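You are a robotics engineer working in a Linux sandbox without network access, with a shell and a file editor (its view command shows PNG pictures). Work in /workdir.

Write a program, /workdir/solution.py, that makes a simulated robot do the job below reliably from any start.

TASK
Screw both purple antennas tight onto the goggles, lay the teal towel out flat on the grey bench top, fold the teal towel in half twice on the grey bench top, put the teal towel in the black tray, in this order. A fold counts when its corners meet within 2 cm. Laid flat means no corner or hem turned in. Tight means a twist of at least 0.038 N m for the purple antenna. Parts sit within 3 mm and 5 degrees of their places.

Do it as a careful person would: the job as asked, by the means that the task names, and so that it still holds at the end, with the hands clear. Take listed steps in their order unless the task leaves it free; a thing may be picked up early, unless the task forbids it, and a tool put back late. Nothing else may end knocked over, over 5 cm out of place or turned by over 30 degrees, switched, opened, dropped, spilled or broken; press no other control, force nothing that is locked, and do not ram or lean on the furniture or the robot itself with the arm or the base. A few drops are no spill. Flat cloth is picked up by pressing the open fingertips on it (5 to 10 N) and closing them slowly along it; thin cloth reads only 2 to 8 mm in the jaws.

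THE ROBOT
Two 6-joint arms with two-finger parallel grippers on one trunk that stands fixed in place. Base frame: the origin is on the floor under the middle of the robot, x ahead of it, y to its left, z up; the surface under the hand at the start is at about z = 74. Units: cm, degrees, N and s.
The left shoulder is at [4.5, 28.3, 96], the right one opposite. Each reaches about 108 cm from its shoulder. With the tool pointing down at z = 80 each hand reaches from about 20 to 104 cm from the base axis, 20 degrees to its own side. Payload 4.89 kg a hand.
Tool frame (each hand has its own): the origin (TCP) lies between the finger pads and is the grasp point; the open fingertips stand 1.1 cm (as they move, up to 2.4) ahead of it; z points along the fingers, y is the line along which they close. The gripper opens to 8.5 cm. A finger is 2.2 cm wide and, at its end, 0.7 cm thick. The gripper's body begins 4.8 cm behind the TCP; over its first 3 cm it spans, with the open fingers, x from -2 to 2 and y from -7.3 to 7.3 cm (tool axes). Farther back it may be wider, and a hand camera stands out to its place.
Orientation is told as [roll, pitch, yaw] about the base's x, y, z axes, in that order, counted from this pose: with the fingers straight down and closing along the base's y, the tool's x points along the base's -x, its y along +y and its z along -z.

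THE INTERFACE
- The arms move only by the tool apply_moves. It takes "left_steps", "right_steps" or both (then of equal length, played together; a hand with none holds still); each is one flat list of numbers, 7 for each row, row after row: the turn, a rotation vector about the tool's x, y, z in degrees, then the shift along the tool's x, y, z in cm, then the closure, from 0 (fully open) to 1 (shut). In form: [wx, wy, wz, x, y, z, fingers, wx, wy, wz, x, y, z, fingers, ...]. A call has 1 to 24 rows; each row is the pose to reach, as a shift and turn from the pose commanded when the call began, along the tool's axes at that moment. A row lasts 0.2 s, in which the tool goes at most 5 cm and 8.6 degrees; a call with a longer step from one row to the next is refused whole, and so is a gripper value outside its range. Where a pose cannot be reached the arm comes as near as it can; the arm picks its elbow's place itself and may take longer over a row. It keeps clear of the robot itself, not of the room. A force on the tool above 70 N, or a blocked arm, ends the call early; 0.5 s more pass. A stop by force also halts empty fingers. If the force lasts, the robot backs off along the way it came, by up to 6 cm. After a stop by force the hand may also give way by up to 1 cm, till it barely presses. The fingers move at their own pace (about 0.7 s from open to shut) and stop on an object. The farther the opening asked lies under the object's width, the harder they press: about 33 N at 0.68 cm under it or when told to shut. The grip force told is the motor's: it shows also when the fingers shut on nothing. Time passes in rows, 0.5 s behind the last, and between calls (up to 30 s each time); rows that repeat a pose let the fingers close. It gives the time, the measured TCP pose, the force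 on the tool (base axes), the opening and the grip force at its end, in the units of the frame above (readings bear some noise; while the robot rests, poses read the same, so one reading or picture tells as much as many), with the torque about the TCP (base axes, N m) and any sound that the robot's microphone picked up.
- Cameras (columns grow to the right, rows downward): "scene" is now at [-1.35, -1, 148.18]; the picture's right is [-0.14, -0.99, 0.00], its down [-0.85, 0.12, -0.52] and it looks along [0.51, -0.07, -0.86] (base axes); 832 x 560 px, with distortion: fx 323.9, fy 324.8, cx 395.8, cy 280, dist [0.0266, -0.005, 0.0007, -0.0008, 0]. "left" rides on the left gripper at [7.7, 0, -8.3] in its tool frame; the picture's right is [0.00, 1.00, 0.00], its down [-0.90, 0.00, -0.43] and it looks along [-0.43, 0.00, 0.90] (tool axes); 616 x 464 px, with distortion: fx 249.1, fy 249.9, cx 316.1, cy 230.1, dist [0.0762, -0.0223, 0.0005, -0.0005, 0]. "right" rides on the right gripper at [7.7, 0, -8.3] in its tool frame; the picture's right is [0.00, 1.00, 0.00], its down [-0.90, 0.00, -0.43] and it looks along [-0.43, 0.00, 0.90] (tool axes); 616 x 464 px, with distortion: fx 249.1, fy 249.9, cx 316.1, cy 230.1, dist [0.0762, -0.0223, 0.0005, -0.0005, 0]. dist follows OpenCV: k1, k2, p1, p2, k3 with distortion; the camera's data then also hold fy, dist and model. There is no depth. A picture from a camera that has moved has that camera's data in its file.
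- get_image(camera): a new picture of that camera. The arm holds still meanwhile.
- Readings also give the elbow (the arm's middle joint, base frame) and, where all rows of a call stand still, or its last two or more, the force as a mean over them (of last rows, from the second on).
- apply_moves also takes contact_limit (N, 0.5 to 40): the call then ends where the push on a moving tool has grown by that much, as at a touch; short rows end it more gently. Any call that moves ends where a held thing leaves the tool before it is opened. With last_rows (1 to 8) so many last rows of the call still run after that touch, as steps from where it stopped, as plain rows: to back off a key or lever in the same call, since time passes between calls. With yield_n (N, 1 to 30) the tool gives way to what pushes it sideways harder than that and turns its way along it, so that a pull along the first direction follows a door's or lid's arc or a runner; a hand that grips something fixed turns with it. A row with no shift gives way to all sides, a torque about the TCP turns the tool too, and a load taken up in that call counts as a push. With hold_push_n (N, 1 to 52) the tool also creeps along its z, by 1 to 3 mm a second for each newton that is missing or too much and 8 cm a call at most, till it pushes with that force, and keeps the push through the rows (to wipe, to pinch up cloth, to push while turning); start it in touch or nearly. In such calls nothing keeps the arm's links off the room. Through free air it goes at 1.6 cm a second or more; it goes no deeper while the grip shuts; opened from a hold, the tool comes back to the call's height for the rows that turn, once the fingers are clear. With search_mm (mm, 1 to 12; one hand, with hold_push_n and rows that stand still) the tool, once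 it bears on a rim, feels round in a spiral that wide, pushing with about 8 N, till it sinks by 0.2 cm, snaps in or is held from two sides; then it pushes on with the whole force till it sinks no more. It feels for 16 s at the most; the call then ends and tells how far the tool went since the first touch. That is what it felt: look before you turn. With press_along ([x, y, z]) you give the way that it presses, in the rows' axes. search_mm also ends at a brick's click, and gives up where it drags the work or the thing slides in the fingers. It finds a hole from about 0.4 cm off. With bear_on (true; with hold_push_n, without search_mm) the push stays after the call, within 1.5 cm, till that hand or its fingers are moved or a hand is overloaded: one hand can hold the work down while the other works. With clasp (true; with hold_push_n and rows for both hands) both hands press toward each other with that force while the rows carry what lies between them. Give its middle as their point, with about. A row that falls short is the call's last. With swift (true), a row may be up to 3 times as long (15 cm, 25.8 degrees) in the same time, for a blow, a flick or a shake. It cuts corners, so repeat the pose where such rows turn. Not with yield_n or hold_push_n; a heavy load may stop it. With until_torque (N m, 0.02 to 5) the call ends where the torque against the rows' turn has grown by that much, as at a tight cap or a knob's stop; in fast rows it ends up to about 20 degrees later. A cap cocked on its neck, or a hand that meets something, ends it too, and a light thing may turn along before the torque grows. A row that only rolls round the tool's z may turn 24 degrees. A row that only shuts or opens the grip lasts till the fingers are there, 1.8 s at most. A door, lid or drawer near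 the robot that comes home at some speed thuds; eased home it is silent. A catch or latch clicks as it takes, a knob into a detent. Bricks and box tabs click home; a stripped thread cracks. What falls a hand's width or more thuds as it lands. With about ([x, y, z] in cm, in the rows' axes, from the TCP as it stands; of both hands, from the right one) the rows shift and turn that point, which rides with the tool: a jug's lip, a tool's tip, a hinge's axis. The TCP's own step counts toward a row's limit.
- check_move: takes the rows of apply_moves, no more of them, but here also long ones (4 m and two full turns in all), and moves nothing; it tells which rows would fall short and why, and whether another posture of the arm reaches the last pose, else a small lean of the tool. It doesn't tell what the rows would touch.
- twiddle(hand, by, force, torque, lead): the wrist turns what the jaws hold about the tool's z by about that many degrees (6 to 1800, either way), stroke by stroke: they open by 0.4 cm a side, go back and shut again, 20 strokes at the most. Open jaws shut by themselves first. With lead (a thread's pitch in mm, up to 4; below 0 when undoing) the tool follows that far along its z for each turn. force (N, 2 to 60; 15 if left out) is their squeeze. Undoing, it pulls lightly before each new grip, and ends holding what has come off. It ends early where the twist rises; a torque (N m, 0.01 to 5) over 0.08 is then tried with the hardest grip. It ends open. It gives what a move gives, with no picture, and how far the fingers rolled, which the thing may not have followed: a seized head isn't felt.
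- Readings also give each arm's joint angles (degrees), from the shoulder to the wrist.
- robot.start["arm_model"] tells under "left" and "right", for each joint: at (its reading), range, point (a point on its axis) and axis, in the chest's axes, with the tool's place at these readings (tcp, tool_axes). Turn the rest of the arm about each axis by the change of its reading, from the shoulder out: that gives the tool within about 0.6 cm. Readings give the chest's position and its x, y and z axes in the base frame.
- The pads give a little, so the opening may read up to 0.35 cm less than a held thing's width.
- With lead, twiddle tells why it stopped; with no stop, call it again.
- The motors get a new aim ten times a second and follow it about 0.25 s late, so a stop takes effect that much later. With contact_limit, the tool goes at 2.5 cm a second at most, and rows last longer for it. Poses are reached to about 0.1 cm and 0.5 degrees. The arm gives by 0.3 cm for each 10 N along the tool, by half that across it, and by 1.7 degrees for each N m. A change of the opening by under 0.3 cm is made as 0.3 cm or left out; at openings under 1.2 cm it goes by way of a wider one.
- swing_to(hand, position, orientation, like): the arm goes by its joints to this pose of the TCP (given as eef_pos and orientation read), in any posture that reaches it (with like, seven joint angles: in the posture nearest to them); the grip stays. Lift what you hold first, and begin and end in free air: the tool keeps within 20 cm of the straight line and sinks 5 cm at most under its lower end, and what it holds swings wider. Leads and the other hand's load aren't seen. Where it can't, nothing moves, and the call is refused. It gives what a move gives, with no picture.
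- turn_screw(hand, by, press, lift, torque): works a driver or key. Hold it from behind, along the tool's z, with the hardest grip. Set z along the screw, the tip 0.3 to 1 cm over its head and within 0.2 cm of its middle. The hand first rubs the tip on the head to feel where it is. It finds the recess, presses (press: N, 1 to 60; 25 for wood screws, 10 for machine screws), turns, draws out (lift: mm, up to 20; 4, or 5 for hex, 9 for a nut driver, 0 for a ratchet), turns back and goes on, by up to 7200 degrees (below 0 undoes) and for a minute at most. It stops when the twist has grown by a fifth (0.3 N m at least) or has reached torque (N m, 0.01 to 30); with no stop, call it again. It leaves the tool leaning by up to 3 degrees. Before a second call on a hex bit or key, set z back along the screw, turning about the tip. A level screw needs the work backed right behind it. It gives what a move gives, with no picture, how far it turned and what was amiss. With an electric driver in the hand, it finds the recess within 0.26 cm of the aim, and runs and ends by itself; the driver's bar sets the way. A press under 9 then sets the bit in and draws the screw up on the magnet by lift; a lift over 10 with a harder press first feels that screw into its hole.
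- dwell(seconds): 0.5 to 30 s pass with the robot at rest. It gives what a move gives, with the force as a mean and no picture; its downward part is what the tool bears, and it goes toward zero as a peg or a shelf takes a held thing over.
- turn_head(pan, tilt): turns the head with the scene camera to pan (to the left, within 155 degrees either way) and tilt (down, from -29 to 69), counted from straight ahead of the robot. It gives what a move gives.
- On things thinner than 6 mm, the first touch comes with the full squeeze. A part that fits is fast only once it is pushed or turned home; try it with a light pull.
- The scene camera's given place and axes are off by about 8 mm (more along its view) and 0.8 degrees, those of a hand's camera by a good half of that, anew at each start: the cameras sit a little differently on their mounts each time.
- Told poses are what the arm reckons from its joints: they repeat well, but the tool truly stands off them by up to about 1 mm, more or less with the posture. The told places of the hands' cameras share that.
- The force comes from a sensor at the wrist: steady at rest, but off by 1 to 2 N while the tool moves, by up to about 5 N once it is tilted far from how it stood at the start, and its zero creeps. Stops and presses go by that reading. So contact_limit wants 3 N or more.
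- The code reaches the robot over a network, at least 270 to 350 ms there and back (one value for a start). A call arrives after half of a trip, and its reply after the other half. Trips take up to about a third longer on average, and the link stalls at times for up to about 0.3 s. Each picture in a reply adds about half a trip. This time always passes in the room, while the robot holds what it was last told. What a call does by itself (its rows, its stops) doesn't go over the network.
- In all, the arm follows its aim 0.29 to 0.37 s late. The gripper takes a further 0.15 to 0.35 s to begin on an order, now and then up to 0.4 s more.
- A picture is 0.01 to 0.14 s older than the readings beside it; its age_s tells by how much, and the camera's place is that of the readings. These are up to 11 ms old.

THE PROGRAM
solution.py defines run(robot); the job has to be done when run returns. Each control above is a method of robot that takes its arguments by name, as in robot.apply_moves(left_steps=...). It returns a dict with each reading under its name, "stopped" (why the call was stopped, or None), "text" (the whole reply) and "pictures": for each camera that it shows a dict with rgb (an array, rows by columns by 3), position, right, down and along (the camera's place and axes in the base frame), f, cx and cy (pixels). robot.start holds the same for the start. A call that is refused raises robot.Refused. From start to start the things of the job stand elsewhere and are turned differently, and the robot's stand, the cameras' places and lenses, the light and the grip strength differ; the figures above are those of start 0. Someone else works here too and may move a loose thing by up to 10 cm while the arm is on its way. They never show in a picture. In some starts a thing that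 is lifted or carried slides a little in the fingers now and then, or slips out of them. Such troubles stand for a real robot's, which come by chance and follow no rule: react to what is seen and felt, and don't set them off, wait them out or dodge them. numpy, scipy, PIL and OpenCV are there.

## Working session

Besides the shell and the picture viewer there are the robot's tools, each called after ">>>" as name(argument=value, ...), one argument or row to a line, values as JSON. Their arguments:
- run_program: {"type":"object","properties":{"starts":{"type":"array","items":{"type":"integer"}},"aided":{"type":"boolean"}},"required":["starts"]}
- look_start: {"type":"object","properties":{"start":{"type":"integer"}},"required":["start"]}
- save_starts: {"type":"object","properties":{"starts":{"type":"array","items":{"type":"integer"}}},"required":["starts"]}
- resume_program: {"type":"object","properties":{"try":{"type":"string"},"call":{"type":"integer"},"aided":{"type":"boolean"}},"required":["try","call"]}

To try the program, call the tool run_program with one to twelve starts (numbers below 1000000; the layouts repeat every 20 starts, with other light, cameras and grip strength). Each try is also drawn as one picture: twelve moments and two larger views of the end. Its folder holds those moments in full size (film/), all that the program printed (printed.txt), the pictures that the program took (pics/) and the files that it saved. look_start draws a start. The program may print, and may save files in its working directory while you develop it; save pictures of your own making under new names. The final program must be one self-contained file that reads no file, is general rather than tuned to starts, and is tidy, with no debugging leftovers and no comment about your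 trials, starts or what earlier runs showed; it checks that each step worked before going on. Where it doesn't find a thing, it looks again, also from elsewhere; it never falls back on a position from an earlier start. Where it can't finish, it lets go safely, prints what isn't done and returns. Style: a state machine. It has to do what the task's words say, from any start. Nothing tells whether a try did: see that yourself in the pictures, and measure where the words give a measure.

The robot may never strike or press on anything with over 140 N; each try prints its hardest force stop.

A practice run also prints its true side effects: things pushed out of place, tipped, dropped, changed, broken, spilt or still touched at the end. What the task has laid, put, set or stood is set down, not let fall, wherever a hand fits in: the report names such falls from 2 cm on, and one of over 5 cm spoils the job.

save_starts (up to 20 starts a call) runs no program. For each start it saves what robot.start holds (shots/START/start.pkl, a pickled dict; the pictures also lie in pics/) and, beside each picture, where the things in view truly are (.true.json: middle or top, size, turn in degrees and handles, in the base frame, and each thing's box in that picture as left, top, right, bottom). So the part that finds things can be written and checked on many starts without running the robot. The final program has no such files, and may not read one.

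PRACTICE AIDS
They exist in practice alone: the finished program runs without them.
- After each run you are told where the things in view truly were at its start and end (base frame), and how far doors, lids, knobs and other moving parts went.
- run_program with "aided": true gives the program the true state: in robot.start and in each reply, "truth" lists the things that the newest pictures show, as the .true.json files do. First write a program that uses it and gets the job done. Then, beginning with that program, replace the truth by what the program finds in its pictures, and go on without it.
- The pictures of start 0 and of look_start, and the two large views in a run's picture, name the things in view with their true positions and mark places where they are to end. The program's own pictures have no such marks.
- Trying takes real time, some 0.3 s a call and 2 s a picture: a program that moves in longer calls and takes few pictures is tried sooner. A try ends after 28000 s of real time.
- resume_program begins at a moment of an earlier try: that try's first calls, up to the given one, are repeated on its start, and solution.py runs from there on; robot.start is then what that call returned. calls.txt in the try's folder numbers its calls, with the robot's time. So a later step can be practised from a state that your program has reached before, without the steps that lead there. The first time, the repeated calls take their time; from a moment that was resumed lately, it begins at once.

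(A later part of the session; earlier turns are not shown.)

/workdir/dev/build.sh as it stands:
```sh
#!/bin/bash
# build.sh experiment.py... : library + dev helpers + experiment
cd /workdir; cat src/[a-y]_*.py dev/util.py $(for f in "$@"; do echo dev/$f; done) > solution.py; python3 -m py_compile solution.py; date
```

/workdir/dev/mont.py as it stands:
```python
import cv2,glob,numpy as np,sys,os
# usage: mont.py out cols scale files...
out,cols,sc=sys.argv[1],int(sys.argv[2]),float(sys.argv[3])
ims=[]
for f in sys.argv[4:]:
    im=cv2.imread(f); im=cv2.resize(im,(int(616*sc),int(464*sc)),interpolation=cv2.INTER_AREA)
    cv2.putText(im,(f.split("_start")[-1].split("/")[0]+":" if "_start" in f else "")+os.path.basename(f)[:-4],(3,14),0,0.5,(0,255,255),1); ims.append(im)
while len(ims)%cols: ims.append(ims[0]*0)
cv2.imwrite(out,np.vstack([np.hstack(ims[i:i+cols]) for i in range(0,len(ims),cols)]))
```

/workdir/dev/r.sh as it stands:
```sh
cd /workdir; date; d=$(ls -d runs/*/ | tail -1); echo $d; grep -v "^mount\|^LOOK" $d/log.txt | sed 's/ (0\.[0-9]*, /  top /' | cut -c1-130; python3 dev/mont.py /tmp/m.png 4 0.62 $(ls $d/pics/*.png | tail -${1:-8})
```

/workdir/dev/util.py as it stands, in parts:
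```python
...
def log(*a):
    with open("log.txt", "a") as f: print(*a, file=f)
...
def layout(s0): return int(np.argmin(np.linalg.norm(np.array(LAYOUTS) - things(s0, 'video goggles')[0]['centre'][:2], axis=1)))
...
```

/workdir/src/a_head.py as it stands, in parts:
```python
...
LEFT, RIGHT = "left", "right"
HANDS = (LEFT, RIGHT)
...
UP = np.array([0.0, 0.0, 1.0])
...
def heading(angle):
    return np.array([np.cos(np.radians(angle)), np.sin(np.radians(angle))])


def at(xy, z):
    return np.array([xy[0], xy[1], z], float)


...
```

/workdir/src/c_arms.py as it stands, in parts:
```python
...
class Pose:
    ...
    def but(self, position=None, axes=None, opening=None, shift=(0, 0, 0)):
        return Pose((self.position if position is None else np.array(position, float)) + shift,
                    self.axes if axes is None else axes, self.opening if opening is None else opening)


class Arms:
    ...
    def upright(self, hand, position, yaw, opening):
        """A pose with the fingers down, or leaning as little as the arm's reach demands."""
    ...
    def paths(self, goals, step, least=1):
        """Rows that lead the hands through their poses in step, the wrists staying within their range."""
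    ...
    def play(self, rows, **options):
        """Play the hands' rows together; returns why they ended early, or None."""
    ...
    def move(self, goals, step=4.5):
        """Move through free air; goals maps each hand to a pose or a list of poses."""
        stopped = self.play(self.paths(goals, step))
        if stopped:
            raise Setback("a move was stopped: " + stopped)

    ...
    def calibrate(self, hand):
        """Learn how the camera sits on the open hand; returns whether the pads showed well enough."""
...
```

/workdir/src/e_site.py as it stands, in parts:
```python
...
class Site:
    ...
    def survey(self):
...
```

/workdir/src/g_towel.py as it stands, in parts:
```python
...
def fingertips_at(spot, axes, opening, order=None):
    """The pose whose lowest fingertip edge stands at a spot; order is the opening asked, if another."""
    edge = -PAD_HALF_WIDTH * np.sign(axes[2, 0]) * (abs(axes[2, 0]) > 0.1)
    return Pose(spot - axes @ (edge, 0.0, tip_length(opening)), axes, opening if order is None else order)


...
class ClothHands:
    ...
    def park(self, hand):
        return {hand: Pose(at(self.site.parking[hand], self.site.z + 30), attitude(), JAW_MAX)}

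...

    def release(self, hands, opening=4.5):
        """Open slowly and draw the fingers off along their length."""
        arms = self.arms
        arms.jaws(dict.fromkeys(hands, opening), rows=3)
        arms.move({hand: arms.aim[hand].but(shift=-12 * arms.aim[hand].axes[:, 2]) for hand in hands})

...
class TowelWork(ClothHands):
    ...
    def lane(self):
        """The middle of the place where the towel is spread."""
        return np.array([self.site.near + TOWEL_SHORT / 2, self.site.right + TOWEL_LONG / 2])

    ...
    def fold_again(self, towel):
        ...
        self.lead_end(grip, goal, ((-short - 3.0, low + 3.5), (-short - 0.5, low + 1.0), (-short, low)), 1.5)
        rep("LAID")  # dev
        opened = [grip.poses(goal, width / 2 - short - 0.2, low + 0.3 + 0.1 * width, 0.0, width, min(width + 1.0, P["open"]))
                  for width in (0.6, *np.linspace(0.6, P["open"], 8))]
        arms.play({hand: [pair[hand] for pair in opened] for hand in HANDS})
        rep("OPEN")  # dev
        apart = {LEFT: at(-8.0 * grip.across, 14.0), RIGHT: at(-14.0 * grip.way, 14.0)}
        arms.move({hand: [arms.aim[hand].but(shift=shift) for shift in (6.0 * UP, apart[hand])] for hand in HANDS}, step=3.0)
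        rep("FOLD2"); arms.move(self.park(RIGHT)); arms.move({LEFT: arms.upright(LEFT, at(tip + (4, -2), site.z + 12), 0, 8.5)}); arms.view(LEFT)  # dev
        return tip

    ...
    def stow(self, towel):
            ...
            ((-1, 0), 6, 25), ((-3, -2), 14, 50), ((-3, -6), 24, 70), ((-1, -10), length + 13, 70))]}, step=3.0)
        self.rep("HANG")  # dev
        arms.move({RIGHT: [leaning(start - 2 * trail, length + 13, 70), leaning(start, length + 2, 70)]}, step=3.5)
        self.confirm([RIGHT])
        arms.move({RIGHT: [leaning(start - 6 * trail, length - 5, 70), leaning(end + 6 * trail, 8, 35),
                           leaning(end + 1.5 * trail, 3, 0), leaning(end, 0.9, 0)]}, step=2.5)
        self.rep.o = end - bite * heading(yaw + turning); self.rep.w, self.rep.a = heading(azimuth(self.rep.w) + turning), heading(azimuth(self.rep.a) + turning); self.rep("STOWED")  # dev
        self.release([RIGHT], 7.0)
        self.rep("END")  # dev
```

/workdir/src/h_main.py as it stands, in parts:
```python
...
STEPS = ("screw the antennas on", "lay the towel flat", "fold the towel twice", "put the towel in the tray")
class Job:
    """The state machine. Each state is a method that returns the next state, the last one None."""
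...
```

```bash
cd /workdir && dev/r.sh 8
```

```text
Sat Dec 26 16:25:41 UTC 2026
runs/062_start10/
STATE prepare t 167
STATE inspect t 183
SEEN 1 [15.2 44.3 15.2 43.2] stray 0.5 cut [0.5 0.2 0.3 0.5] creased 0.2 area 663 [1.0, 1.0]
STATE fold_again t 187
START C(0.3 0.2 0.3) D(-0.5 0.0 1.6) B(-43.1 0.6 1.1) A(-43.6 0.6 0.6) max 43.8  top 76.1) F 0.5
PICK C(43.4 -0.4 0.3) D(42.7 -0.6 1.6) B(0.1 -0.0 1.1) A(-0.4 0.0 0.6) max 43.8  top 76.1) F 1.7
   frame-tip [-0.6 -0. ]
  press ['0.28 3.8', '0.28 5.0']
  press ['0.17 5.8', '0.23 4.6']
GRIP C(42.9 -0.5 0.3) D(42.2 -0.5 1.5) B(1.7 0.5 4.2) A(2.6 0.3 2.5) max 41.2  top 78.8) F 3.5
   w [0.73, 0.44]
   drawn 16 [-0.5 -0.5] [46.8 27.4]
UNDER C(0.1 -0.2 0.3) D(-0.6 -0.2 1.5) B(-9.6 0.9 11.5) A(-8.8 0.8 9.7) max 9.7  top 86.2) F 4.0
LAID C(0.3 0.0 0.3) D(-0.4 0.0 1.7) B(-4.9 0.1 3.7) A(-4.1 -0.1 1.9) max 5.2  top 78.2) F 7.2
OPEN C(0.3 -0.1 0.3) D(-0.3 0.0 1.4) B(0.6 0.0 3.2) A(-2.5 0.9 3.7) max 3.2  top 77.7) F 1.8
FOLD2 C(0.3 0.0 0.3) D(-0.3 -0.1 1.2) B(1.2 -0.1 2.2) A(-0.4 0.3 2.4) max 1.6  top 77.1) F 1.6
STATE inspect t 228
SEEN 2 [16.1 21.4 14.4 23.5] stray 0.6 cut [0.6 0.5 0.1 0.5] creased 0.0 area 340 []
STATE stow t 231
  press ['0.00 -0.3']
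  press ['-0.24 3.2']
PQ right 0 4 ang 90 w 0.91 along -2.4 lat -0.5 z -0.2 t 259.5
SGRIP C(0.0 0.8 2.8) D(-0.6 1.1 4.8) B(0.6 0.7 5.0) A(-0.8 1.6 6.8) max 1.7  top 80.9) F 0.5
HANG C(-11.4 1.1 40.3) D(-13.1 2.4 40.4) B(-12.8 2.6 41.5) A(-14.6 4.1 40.6) max 4.4  top 115.5) F 0.7
STOWED C(-0.7 0.6 1.9) D(-1.2 0.6 3.0) B(-0.4 0.3 3.6) A(-2.4 1.8 6.1) max 2.5  top 80.1) F 0.6
END C(1.2 2.4 0.8) D(-0.5 1.5 2.1) B(0.7 1.6 2.5) A(-0.7 2.1 3.7) max 1.9  top 77.9) F 0.4
STATE check_tray t 279
SEEN tray [22.6 15.4 21.2 13.7] stray 0.8 cut [0.6 0.4 0.8 0.3] creased 0.1 area 317 []
TRAY [ 1.1 -0.4] True
```

```bash
cd /workdir && python3 dev/mont.py /tmp/m.png 3 0.9 $(ls runs/062_start10/pics/*.png | tail -8) 
```

```text
(no output)
```

View /tmp/m.png

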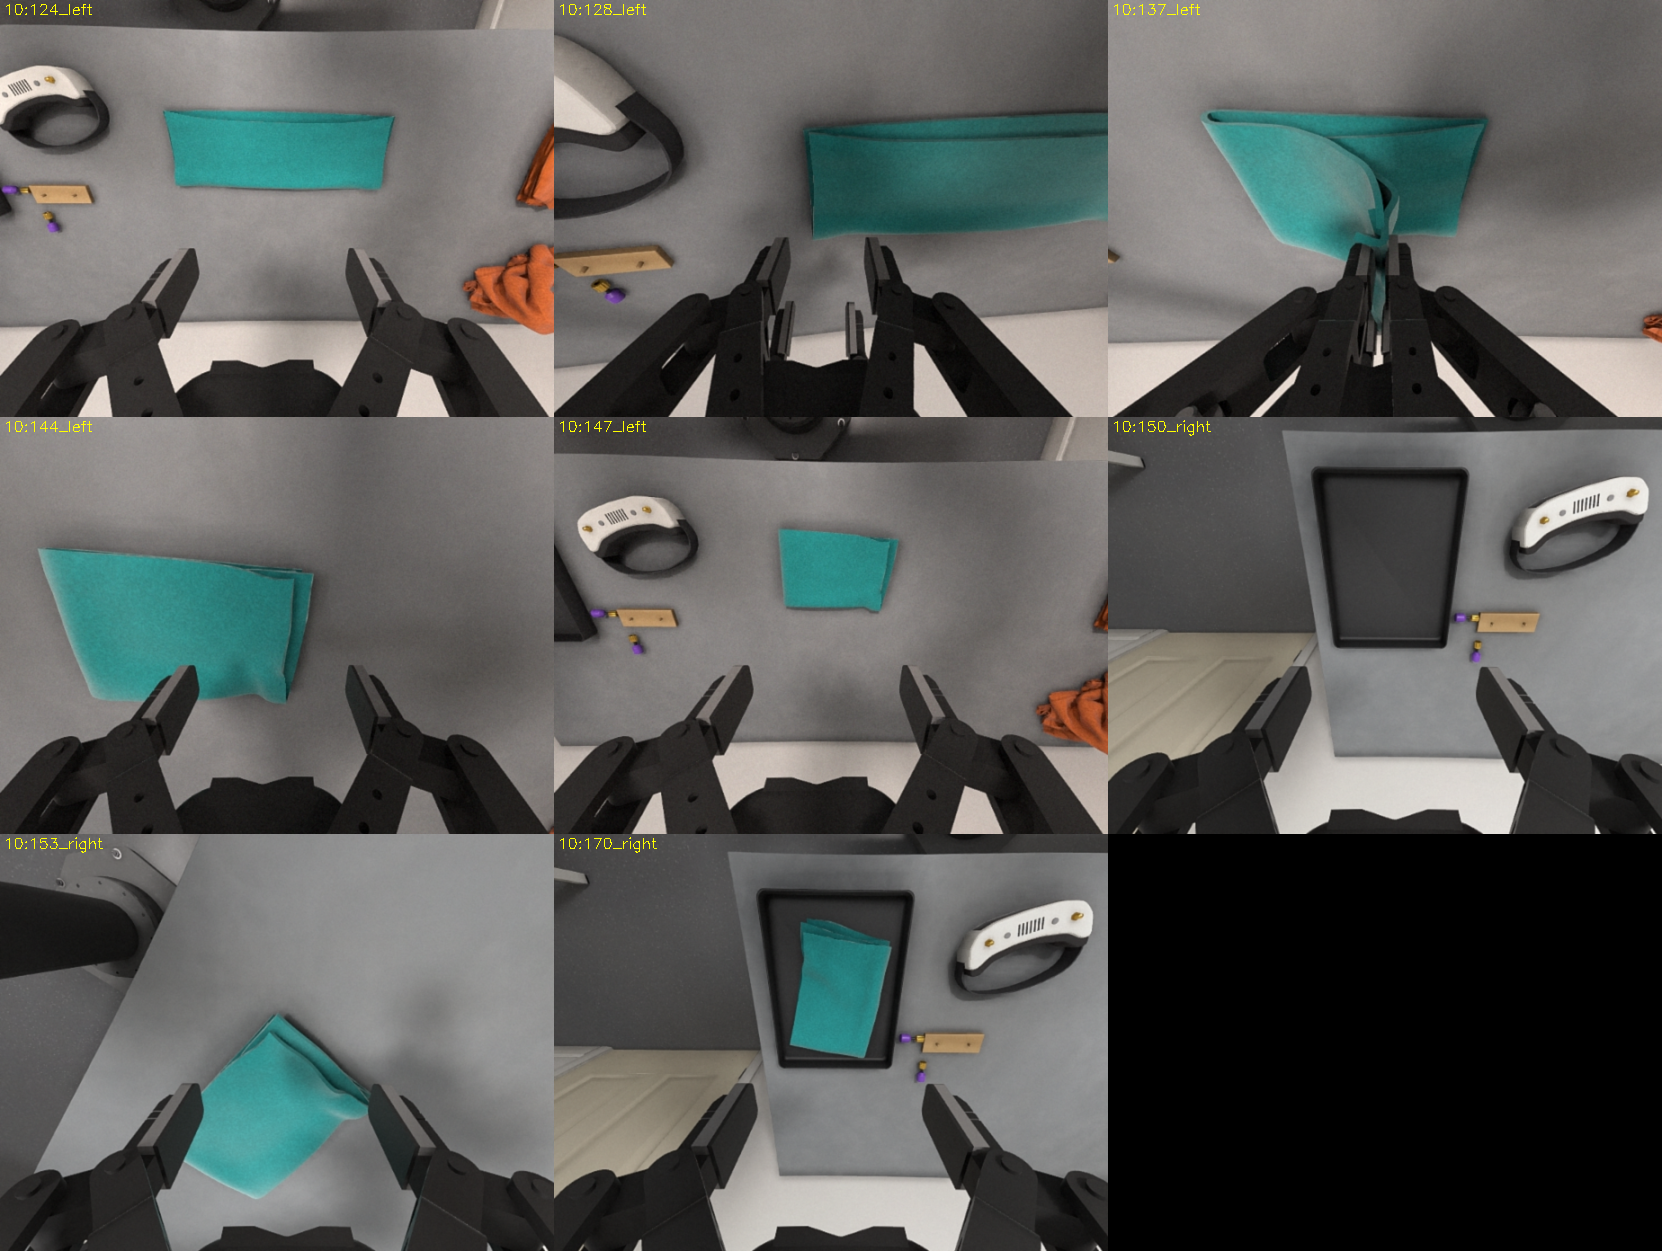

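```bash
cd /workdir && python3 - <<'E'
s=open('src/g_towel.py').read()
s=s.replace('''    def release(self, hands''','''    def pat(self, hand, place, yaw, opening, push):
        """Press a pinched place of the folded towel flat."""
        arms = self.arms
        axes = arms.upright(hand, at(place, self.site.z + 9.0), yaw, opening).axes
        arms.move({hand: fingertips_at(at(place, self.site.z + 7.0), axes, opening)})
        arms.move({hand: fingertips_at(at(place, self.site.z + 4.0), axes, opening)})
        arms.play(arms.paths({hand: fingertips_at(at(place, self.site.z + 0.8), axes, opening)}, 0.4), contact_limit=push)
        arms.move({hand: arms.aim[hand].but(shift=10.0 * UP)}, step=2.0)

    def release(self, hands''')
s=s.replace('''        self.rep("END")  # dev
''','''        self.rep("END")  # dev
        d = heading(yaw + turning); self.pat(RIGHT, end - 0.5 * d, yaw + turning, 0.0, 4.0); self.rep("PAT1"); self.pat(RIGHT, end + 2.5 * d, yaw + turning, 0.0, 4.0); self.rep("PAT2")  # dev
''')
s=s.replace('''        rep("FOLD2"); arms.move(self.park(RIGHT)); ''','''        rep("FOLD2"); arms.move(self.park(RIGHT))  # dev
        if P["pat"]: self.pat(LEFT, tip + 2.2 * (grip.across - grip.way), 0.0, 0.0, 4.0); rep("PAT0")  # dev
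        ''')
open('src/g_towel.py','w').write(s)
E
cat > dev/e45.py <<'E'
def run(robot):
    global P
    order = [0, 1, 3, 6, 7, 9, 10, 13, 19, 17, 12, 2, 4, 5, 8, 11, 14, 15, 18, 16]; V = order.index(layout(robot.start))
    P = dict(s=(0.6, 0.6, 0.2, 0.9)[V % 4], low=(2.0, 2.8, 2.4)[V % 3], short=0.0, across=-0.4, open=4.6, bite=3.8, slack=(4.0, 3.0, 4.0), pat=V % 2)
    log(P)
    job = Job(robot); job.MOST_SETBACKS = 3
    A, site, W = job.arms, job.site, job.cloth
    def prepare():
        for h in HANDS: A.calibrate(h)
        A.move(job.cloth.park(LEFT)); site.survey(); job.antennas = 1; job.undone = list(STEPS[1:])
        job.place = site.teal.mean(axis=0) if len(site.teal) else job.cloth.lane(); log("SITE", site.near, site.right, site.front, job.place)
        return job.inspect
    sp = job.spread
    def spread(): return sp() if A.reading["t"] < 200 else None
    if V < 12: job.prepare, job.spread = prepare, spread
    else:
        def inspect(): return None
        job.inspect = inspect
        ex = job.examine
        def examine(): return ex() if A.reading["t"] < 330 else None
        job.examine = examine
    try: job.run()
    except Exception as e:
        import traceback; log(traceback.format_exc()); print("EXC", e)
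E
dev/build.sh e45.py
```

```text
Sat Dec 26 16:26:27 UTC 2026
```

>>> run_program(
  starts=[0,1,3,6,7,9,10,13,19,17,12,2],
  aided=true,
)

```text
start 0: the program ran to its end; ended at 365 s after 181 calls; force stops 0; side effects: none; picture: runs/063_start0/film.png
truly, at the start (base frame, cm): video goggles middle [31.5, -10.3, 76.6], turned 123.0 degrees; purple antenna middle [56.8, -22.8, 74.8], turned 45.0 degrees; purple antenna middle [51.7, -28.4, 74.8], turned 152.0 degrees; teal towel middle [47.5, 4.2, 76.1], its own corners [[45.8, 6.1, 74.3], [38.9, -5.5, 74.7], [64.9, 5.4, 74.3], [40.1, 15.3, 75.2]], 32% lying open; grey bench top top [54.9, 26.0, 74.0], turned -90.0 degrees; black tray top [38.9, -41.8, 74.4], turned -90.0 degrees; antenna holder middle [48.9, -19.0, 74.9], turned -90.0 degrees; black tray middle [38.9, -41.8, 75.7], turned -90.0 degrees
truly, at the end (base frame, cm): video goggles middle [31.5, -10.3, 76.6], turned 123.0 degrees; purple antenna middle [56.8, -22.8, 74.8], turned 45.0 degrees; purple antenna middle [51.7, -28.5, 74.8], turned 152.0 degrees; teal towel middle [40.2, -41.5, 75.9], its own corners [[28.4, -46.2, 74.7], [28.2, -45.5, 75.2], [28.0, -45.8, 75.8], [30.0, -46.3, 76.8]], 25% lying open; grey bench top top [54.9, 26.0, 74.0], turned -90.0 degrees; black tray top [38.9, -41.8, 74.4], turned -90.0 degrees; antenna holder middle [48.9, -19.0, 74.9], turned -90.0 degrees; black tray middle [38.9, -41.8, 75.7], turned -90.0 degrees
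setback: a move was stopped: stopped in row 6 (right hand): the held 
the job is done

start 1: the program ran to its end; ended at 345 s after 158 calls; force stops 0; side effects: none; picture: runs/063_start1/film.png
truly, at the start (base frame, cm): video goggles middle [41.7, -35.2, 76.6], turned 88.0 degrees; purple antenna middle [50.4, -43.4, 74.8], turned 168.0 degrees; purple antenna middle [33.3, -27.5, 74.8], turned -95.0 degrees; teal towel middle [51.1, -10.5, 76.5], its own corners [[49.5, -8.0, 74.3], [43.7, -19.6, 74.9], [57.8, -6.9, 74.3], [43.0, 0.7, 74.3]], 24% lying open; grey bench top top [59.9, 11.0, 74.0], turned -90.0 degrees; black tray top [43.9, -56.8, 74.4], turned -90.0 degrees; antenna holder middle [53.9, -34.0, 74.9], turned -90.0 degrees; black tray middle [43.9, -56.8, 75.7], turned -90.0 degrees
truly, at the end (base frame, cm): video goggles middle [41.7, -35.2, 76.6], turned 88.0 degrees; purple antenna middle [50.4, -43.4, 74.8], turned 168.0 degrees; purple antenna middle [33.3, -27.5, 74.8], turned -95.0 degrees; teal towel middle [45.0, -56.6, 75.8], its own corners [[35.7, -64.9, 74.7], [34.0, -63.0, 75.0], [34.0, -63.5, 75.8], [34.3, -62.4, 77.0]], 27% lying open; grey bench top top [59.9, 11.0, 74.0], turned -90.0 degrees; black tray top [43.9, -56.8, 74.4], turned -90.0 degrees; antenna holder middle [53.9, -34.0, 74.9], turned -90.0 degrees; black tray middle [43.9, -56.8, 75.7], turned -90.0 degrees; folded orange t-shirt middle [44.3, 73.2, 77.1], turned -89.0 degrees; folded orange t-shirt middle [45.2, 73.7, 75.0], turned -91.0 degrees
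the job is done

start 3: the program ran to its end; ended at 312 s after 149 calls; force stops 1, the hardest at 70 N; side effects: none; picture: runs/063_start3/film.png
truly, at the start (base frame, cm): video goggles middle [45.1, -24.2, 76.6], turned 64.0 degrees; purple antenna middle [64.5, -30.9, 74.8], turned -63.0 degrees; purple antenna middle [68.3, -25.8, 74.8], turned 150.0 degrees; teal towel middle [61.2, -1.1, 76.6], its own corners [[60.4, 1.2, 74.3], [52.7, -9.6, 74.7], [68.4, -9.6, 74.8], [55.0, 10.9, 76.0]], 23% lying open; grey bench top top [64.9, 16.0, 74.0], turned -90.0 degrees; black tray top [48.9, -51.8, 74.4], turned -90.0 degrees; antenna holder middle [58.9, -29.0, 74.9], turned -90.0 degrees; black tray middle [48.9, -51.8, 75.7], turned -90.0 degrees
truly, at the end (base frame, cm): video goggles middle [45.1, -24.2, 76.6], turned 64.0 degrees; purple antenna middle [64.5, -30.9, 74.8], turned -63.0 degrees; purple antenna middle [68.3, -25.8, 74.8], turned 150.0 degrees; teal towel middle [50.2, -50.9, 75.7], its own corners [[40.1, -57.9, 74.7], [39.9, -57.3, 75.1], [39.4, -58.2, 75.5], [40.4, -58.1, 76.5]], 26% lying open; grey bench top top [64.9, 16.0, 74.0], turned -90.0 degrees; black tray top [48.9, -51.8, 74.4], turned -90.0 degrees; black tray middle [48.9, -51.8, 75.7], turned -90.0 degrees; antenna holder middle [58.9, -29.0, 74.9], turned -90.0 degrees; folded orange t-shirt middle [49.3, 78.2, 77.1], turned -89.0 degrees; folded orange t-shirt middle [50.2, 78.7, 75.0], turned -91.0 degrees
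the job is done

start 6: the program ran to its end; ended at 237 s after 117 calls; force stops 0; side effects: none; picture: runs/063_start6/film.png
truly, at the start (base frame, cm): video goggles middle [35.1, -13.2, 76.6], turned -1.0 degrees; purple antenna middle [56.4, -17.9, 74.8], turned -121.0 degrees; purple antenna middle [54.5, -13.9, 74.8], turned -132.0 degrees; teal towel middle [47.1, 2.4, 76.3], its own corners [[46.2, 4.3, 74.3], [39.3, -5.7, 74.6], [57.4, -4.8, 77.1], [40.4, 15.1, 74.3]], 24% lying open; grey bench top top [54.9, 26.0, 74.0], turned -90.0 degrees; black tray top [38.9, -41.8, 74.4], turned -90.0 degrees; antenna holder middle [48.9, -19.0, 74.9], turned -90.0 degrees; black tray middle [38.9, -41.8, 75.7], turned -90.0 degrees
truly, at the end (base frame, cm): video goggles middle [35.1, -13.2, 76.6], turned -1.0 degrees; purple antenna middle [56.4, -17.9, 74.8], turned -121.0 degrees; purple antenna middle [54.5, -13.9, 74.8], turned -132.0 degrees; teal towel middle [46.0, 27.3, 74.8], its own corners [[38.4, 1.3, 74.3], [61.0, 17.6, 74.6], [36.9, 52.5, 76.5], [59.7, 37.0, 74.4]], 55% lying open; grey bench top top [54.9, 26.0, 74.0], turned -90.0 degrees; black tray top [38.9, -41.8, 74.4], turned -90.0 degrees; black tray middle [38.9, -41.8, 75.7], turned -90.0 degrees; antenna holder middle [48.9, -19.0, 74.9], turned -90.0 degrees
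setback: a move was stopped: stopped in row 8 (left hand): the held t
not done: lay the towel flat, fold the towel twice, put the towel in the tray

start 7: the program ran to its end; ended at 295 s after 143 calls; force stops 0; side effects: none; picture: runs/063_start7/film.png
truly, at the start (base frame, cm): video goggles middle [40.3, -16.4, 76.6], turned -66.0 degrees; purple antenna middle [61.2, -15.4, 74.8], turned -148.0 degrees; purple antenna middle [63.6, -30.1, 74.8], turned 36.0 degrees; teal towel middle [56.4, -2.0, 76.4], its own corners [[54.9, 0.9, 74.3], [48.9, -10.9, 75.0], [63.9, -0.2, 74.3], [48.6, 9.6, 74.3]], 24% lying open; grey bench top top [64.9, 21.0, 74.0], turned -90.0 degrees; black tray top [48.9, -46.8, 74.4], turned -90.0 degrees; antenna holder middle [58.9, -24.0, 74.9], turned -90.0 degrees; black tray middle [48.9, -46.8, 75.7], turned -90.0 degrees
truly, at the end (base frame, cm): video goggles middle [40.3, -16.4, 76.6], turned -66.0 degrees; purple antenna middle [61.2, -15.4, 74.8], turned -148.0 degrees; purple antenna middle [63.6, -30.1, 74.8], turned 36.0 degrees; teal towel middle [49.7, -46.3, 75.7], its own corners [[39.5, -52.9, 76.5], [39.0, -53.2, 75.8], [39.6, -53.4, 75.3], [39.9, -53.3, 74.7]], 25% lying open; grey bench top top [64.9, 21.0, 74.0], turned -90.0 degrees; black tray top [48.9, -46.8, 74.4], turned -90.0 degrees; black tray middle [48.9, -46.8, 75.7], turned -90.0 degrees; antenna holder middle [58.9, -24.0, 74.9], turned -90.0 degrees; folded orange t-shirt middle [49.4, 83.2, 77.1], turned -89.0 degrees
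the job is done

start 9: the program ran to its end; ended at 327 s after 158 calls; force stops 0; side effects: none; picture: runs/063_start9/film.png
truly, at the start (base frame, cm): video goggles middle [41.3, -12.8, 76.6], turned 125.0 degrees; purple antenna middle [65.5, -11.7, 74.8], turned -101.0 degrees; purple antenna middle [65.2, -23.1, 74.8], turned -47.0 degrees; teal towel middle [59.8, 7.8, 76.5], its own corners [[59.6, 10.8, 74.3], [50.8, 0.2, 74.6], [67.2, 10.9, 75.0], [56.1, 22.1, 74.3]], 24% lying open; grey bench top top [64.9, 26.0, 74.0], turned -90.0 degrees; black tray top [48.9, -41.8, 74.4], turned -90.0 degrees; antenna holder middle [58.9, -19.0, 74.9], turned -90.0 degrees; black tray middle [48.9, -41.8, 75.7], turned -90.0 degrees
truly, at the end (base frame, cm): video goggles middle [41.3, -12.8, 76.6], turned 125.0 degrees; purple antenna middle [65.5, -11.7, 74.8], turned -101.0 degrees; purple antenna middle [65.2, -23.1, 74.8], turned -47.0 degrees; teal towel middle [50.5, -42.2, 76.1], its own corners [[39.4, -47.2, 75.1], [39.0, -46.5, 74.7], [40.2, -46.5, 77.4], [39.2, -47.3, 75.9]], 24% lying open; grey bench top top [64.9, 26.0, 74.0], turned -90.0 degrees; black tray top [48.9, -41.8, 74.4], turned -90.0 degrees; black tray middle [48.9, -41.8, 75.7], turned -90.0 degrees; antenna holder middle [58.9, -19.0, 74.9], turned -90.0 degrees
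the job is done

start 10: the program ran to its end; ended at 327 s after 149 calls; force stops 0; side effects: none; picture: runs/063_start10/film.png
truly, at the start (base frame, cm): video goggles middle [47.6, -18.3, 76.6], turned -73.0 degrees; purple antenna middle [70.5, -28.8, 74.8], turned 92.0 degrees; purple antenna middle [62.9, -32.0, 74.8], turned -2.0 degrees; teal towel middle [59.3, 8.0, 76.6], its own corners [[56.9, 11.1, 74.3], [52.6, -2.2, 74.7], [64.9, 13.5, 74.4], [52.4, 19.3, 74.3]], 25% lying open; grey bench top top [69.9, 21.0, 74.0], turned -90.0 degrees; black tray top [53.9, -46.8, 74.4], turned -90.0 degrees; antenna holder middle [63.9, -24.0, 74.9], turned -90.0 degrees; black tray middle [53.9, -46.8, 75.7], turned -90.0 degrees
truly, at the end (base frame, cm): video goggles middle [47.6, -18.3, 76.6], turned -73.0 degrees; purple antenna middle [70.5, -28.8, 74.8], turned 92.0 degrees; purple antenna middle [62.9, -32.0, 74.8], turned -2.0 degrees; teal towel middle [58.1, 11.2, 76.7], its own corners [[49.5, 9.3, 74.9], [48.0, 9.5, 74.3], [49.0, 11.1, 74.3], [53.1, 11.7, 74.3]], 20% lying open; grey bench top top [69.9, 21.0, 74.0], turned -90.0 degrees; black tray top [53.9, -46.8, 74.4], turned -90.0 degrees; black tray middle [53.9, -46.8, 75.7], turned -90.0 degrees; antenna holder middle [63.9, -24.0, 74.9], turned -90.0 degrees; folded orange t-shirt middle [54.4, 83.2, 77.1], turned -89.0 degrees
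not done: lay the towel flat, fold the towel twice, put the towel in the tray

start 13: the program ran to its end; ended at 291 s after 139 calls; force stops 1, the hardest at 70 N; side effects: none; picture: runs/063_start13/film.png
truly, at the start (base frame, cm): video goggles middle [43.9, -18.8, 76.6], turned 122.0 degrees; purple antenna middle [66.5, -29.8, 74.8], turned 18.0 degrees; purple antenna middle [67.0, -21.3, 74.8], turned 93.0 degrees; teal towel middle [55.8, 8.0, 76.5], its own corners [[54.5, 11.2, 74.3], [48.4, -1.1, 74.6], [63.2, -0.5, 75.5], [49.0, 21.0, 74.3]], 25% lying open; grey bench top top [64.9, 21.0, 74.0], turned -90.0 degrees; black tray top [48.9, -46.8, 74.4], turned -90.0 degrees; antenna holder middle [58.9, -24.0, 74.9], turned -90.0 degrees; black tray middle [48.9, -46.8, 75.7], turned -90.0 degrees
truly, at the end (base frame, cm): video goggles middle [43.9, -18.8, 76.6], turned 122.0 degrees; purple antenna middle [66.5, -29.8, 74.8], turned 18.0 degrees; purple antenna middle [67.0, -21.3, 74.8], turned 93.0 degrees; teal towel middle [49.2, -46.5, 75.9], its own corners [[38.5, -52.3, 76.5], [38.2, -52.9, 75.2], [39.5, -53.4, 75.4], [38.9, -52.1, 74.7]], 25% lying open; grey bench top top [64.9, 21.0, 74.0], turned -90.0 degrees; black tray top [48.9, -46.8, 74.4], turned -90.0 degrees; black tray middle [48.9, -46.8, 75.7], turned -90.0 degrees; antenna holder middle [58.9, -24.0, 74.9], turned -90.0 degrees; folded orange t-shirt middle [49.4, 83.2, 77.1], turned -89.0 degrees
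the job is done

start 19: the program ran to its end; ended at 289 s after 138 calls; force stops 0; side effects: none; picture: runs/063_start19/film.png
truly, at the start (base frame, cm): video goggles middle [55.5, -4.1, 76.6], turned 6.0 degrees; purple antenna middle [47.3, -15.0, 74.8], turned -129.0 degrees; purple antenna middle [76.9, -23.5, 74.8], turned -114.0 degrees; teal towel middle [61.7, 16.2, 76.4], its own corners [[60.7, 19.0, 74.3], [54.9, 6.8, 74.7], [67.4, 7.8, 78.3], [57.8, 31.1, 74.3]], 23% lying open; grey bench top top [74.9, 31.0, 74.0], turned -90.0 degrees; black tray top [58.9, -36.8, 74.4], turned -90.0 degrees; antenna holder middle [68.9, -14.0, 74.9], turned -90.0 degrees; black tray middle [58.9, -36.8, 75.7], turned -90.0 degrees
truly, at the end (base frame, cm): video goggles middle [55.5, -4.1, 76.6], turned 6.0 degrees; purple antenna middle [47.3, -15.0, 74.8], turned -129.0 degrees; purple antenna middle [76.9, -23.5, 74.8], turned -114.0 degrees; teal towel middle [59.7, -36.5, 75.8], its own corners [[49.5, -42.0, 76.5], [48.1, -42.1, 75.8], [48.5, -42.1, 75.3], [48.6, -42.0, 74.7]], 25% lying open; grey bench top top [74.9, 31.0, 74.0], turned -90.0 degrees; black tray top [58.9, -36.8, 74.4], turned -90.0 degrees; black tray middle [58.9, -36.8, 75.7], turned -90.0 degrees; antenna holder middle [68.9, -14.0, 74.9], turned -90.0 degrees
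the job is done

start 17: the program ran to its end; ended at 282 s after 138 calls; force stops 0; side effects: none; picture: runs/063_start17/film.png
truly, at the start (base frame, cm): video goggles middle [35.4, -25.6, 76.6], turned 1.0 degrees; purple antenna middle [46.6, -14.6, 74.8], turned 60.0 degrees; purple antenna middle [57.6, -21.0, 74.8], turned 7.0 degrees; teal towel middle [53.0, -1.1, 76.6], its own corners [[52.4, 1.2, 74.3], [44.0, -9.0, 74.7], [60.8, -0.2, 75.3], [49.3, 14.2, 74.3]], 25% lying open; grey bench top top [59.9, 21.0, 74.0], turned -90.0 degrees; black tray top [43.9, -46.8, 74.4], turned -90.0 degrees; antenna holder middle [53.9, -24.0, 74.9], turned -90.0 degrees; black tray middle [43.9, -46.8, 75.7], turned -90.0 degrees
truly, at the end (base frame, cm): video goggles middle [35.4, -25.6, 76.6], turned 1.0 degrees; purple antenna middle [46.6, -14.6, 74.8], turned 60.0 degrees; purple antenna middle [57.6, -21.0, 74.8], turned 7.0 degrees; teal towel middle [44.8, -46.1, 75.9], its own corners [[34.6, -51.1, 76.8], [34.6, -52.6, 76.1], [35.5, -53.7, 76.0], [34.5, -52.1, 74.7]], 24% lying open; grey bench top top [59.9, 21.0, 74.0], turned -90.0 degrees; black tray top [43.9, -46.8, 74.4], turned -90.0 degrees; black tray middle [43.9, -46.8, 75.7], turned -90.0 degrees; antenna holder middle [53.9, -24.0, 74.9], turned -90.0 degrees; folded orange t-shirt middle [44.3, 83.2, 77.1], turned -89.0 degrees; folded orange t-shirt middle [45.2, 83.7, 75.0], turned -91.0 degrees
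the job is done

start 12: the program ran to its end; ended at 386 s after 188 calls; force stops 0; side effects: none; picture: runs/063_start12/film.png
truly, at the start (base frame, cm): video goggles middle [30.9, -9.5, 76.6], turned 79.0 degrees; purple antenna middle [51.4, -3.9, 74.8], turned 28.0 degrees; purple antenna middle [52.3, -22.7, 74.8], turned -109.0 degrees; teal towel middle [51.4, 15.7, 76.4], its own corners [[50.3, 19.3, 74.3], [42.4, 7.8, 74.6], [59.1, 18.6, 75.6], [47.8, 30.5, 74.3]], 26% lying open; grey bench top top [54.9, 31.0, 74.0], turned -90.0 degrees; black tray top [38.9, -36.8, 74.4], turned -90.0 degrees; antenna holder middle [48.9, -14.0, 74.9], turned -90.0 degrees; black tray middle [38.9, -36.8, 75.7], turned -90.0 degrees
truly, at the end (base frame, cm): video goggles middle [30.9, -9.5, 76.6], turned 79.0 degrees; purple antenna middle [51.4, -3.9, 74.8], turned 28.0 degrees; purple antenna middle [52.3, -22.7, 74.8], turned -109.0 degrees; teal towel middle [40.6, -36.4, 75.9], its own corners [[29.5, -42.4, 75.7], [31.0, -42.6, 76.8], [30.6, -44.2, 75.0], [29.3, -42.7, 75.1]], 25% lying open; grey bench top top [54.9, 31.0, 74.0], turned -90.0 degrees; black tray top [38.9, -36.8, 74.4], turned -90.0 degrees; black tray middle [38.9, -36.8, 75.7], turned -90.0 degrees; antenna holder middle [48.9, -14.0, 74.9], turned -90.0 degrees
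the job is done

start 2: the program ran to its end; ended at 222 s after 111 calls; force stops 0; side effects: none; picture: runs/063_start2/film.png
truly, at the start (base frame, cm): video goggles middle [49.7, -9.7, 76.6], turned -178.0 degrees; purple antenna middle [64.6, -17.9, 74.8], turned 125.0 degrees; purple antenna middle [64.9, -11.2, 75.5], turned -130.0 degrees; teal towel middle [53.7, 11.9, 76.6], its own corners [[51.4, 15.5, 74.3], [46.9, 2.2, 74.9], [61.7, 16.2, 74.9], [45.5, 23.1, 74.3]], 24% lying open; grey bench top top [69.9, 31.0, 74.0], turned -90.0 degrees; black tray top [53.9, -36.8, 74.4], turned -90.0 degrees; black tray middle [53.9, -36.8, 75.7], turned -90.0 degrees; antenna holder middle [62.3, -10.2, 74.9], turned -90.0 degrees
truly, at the end (base frame, cm): video goggles middle [49.7, -9.7, 76.6], turned -178.0 degrees; purple antenna middle [64.6, -17.9, 74.8], turned 125.0 degrees; purple antenna middle [64.9, -11.2, 75.5], turned -130.0 degrees; teal towel middle [51.7, 42.8, 75.6], its own corners [[59.5, 49.4, 77.6], [58.4, 56.3, 74.3], [37.9, 33.4, 74.3], [34.4, 43.4, 74.3]], 32% lying open; grey bench top top [69.9, 31.0, 74.0], turned -90.0 degrees; black tray top [53.9, -36.8, 74.4], turned -90.0 degrees; black tray middle [53.9, -36.8, 75.7], turned -90.0 degrees; antenna holder middle [62.3, -10.2, 74.9], turned -90.0 degrees
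setback: a move was stopped: stopped in row 1 (right hand): the held 
not done: lay the towel flat, fold the towel twice, put the towel in the tray
```

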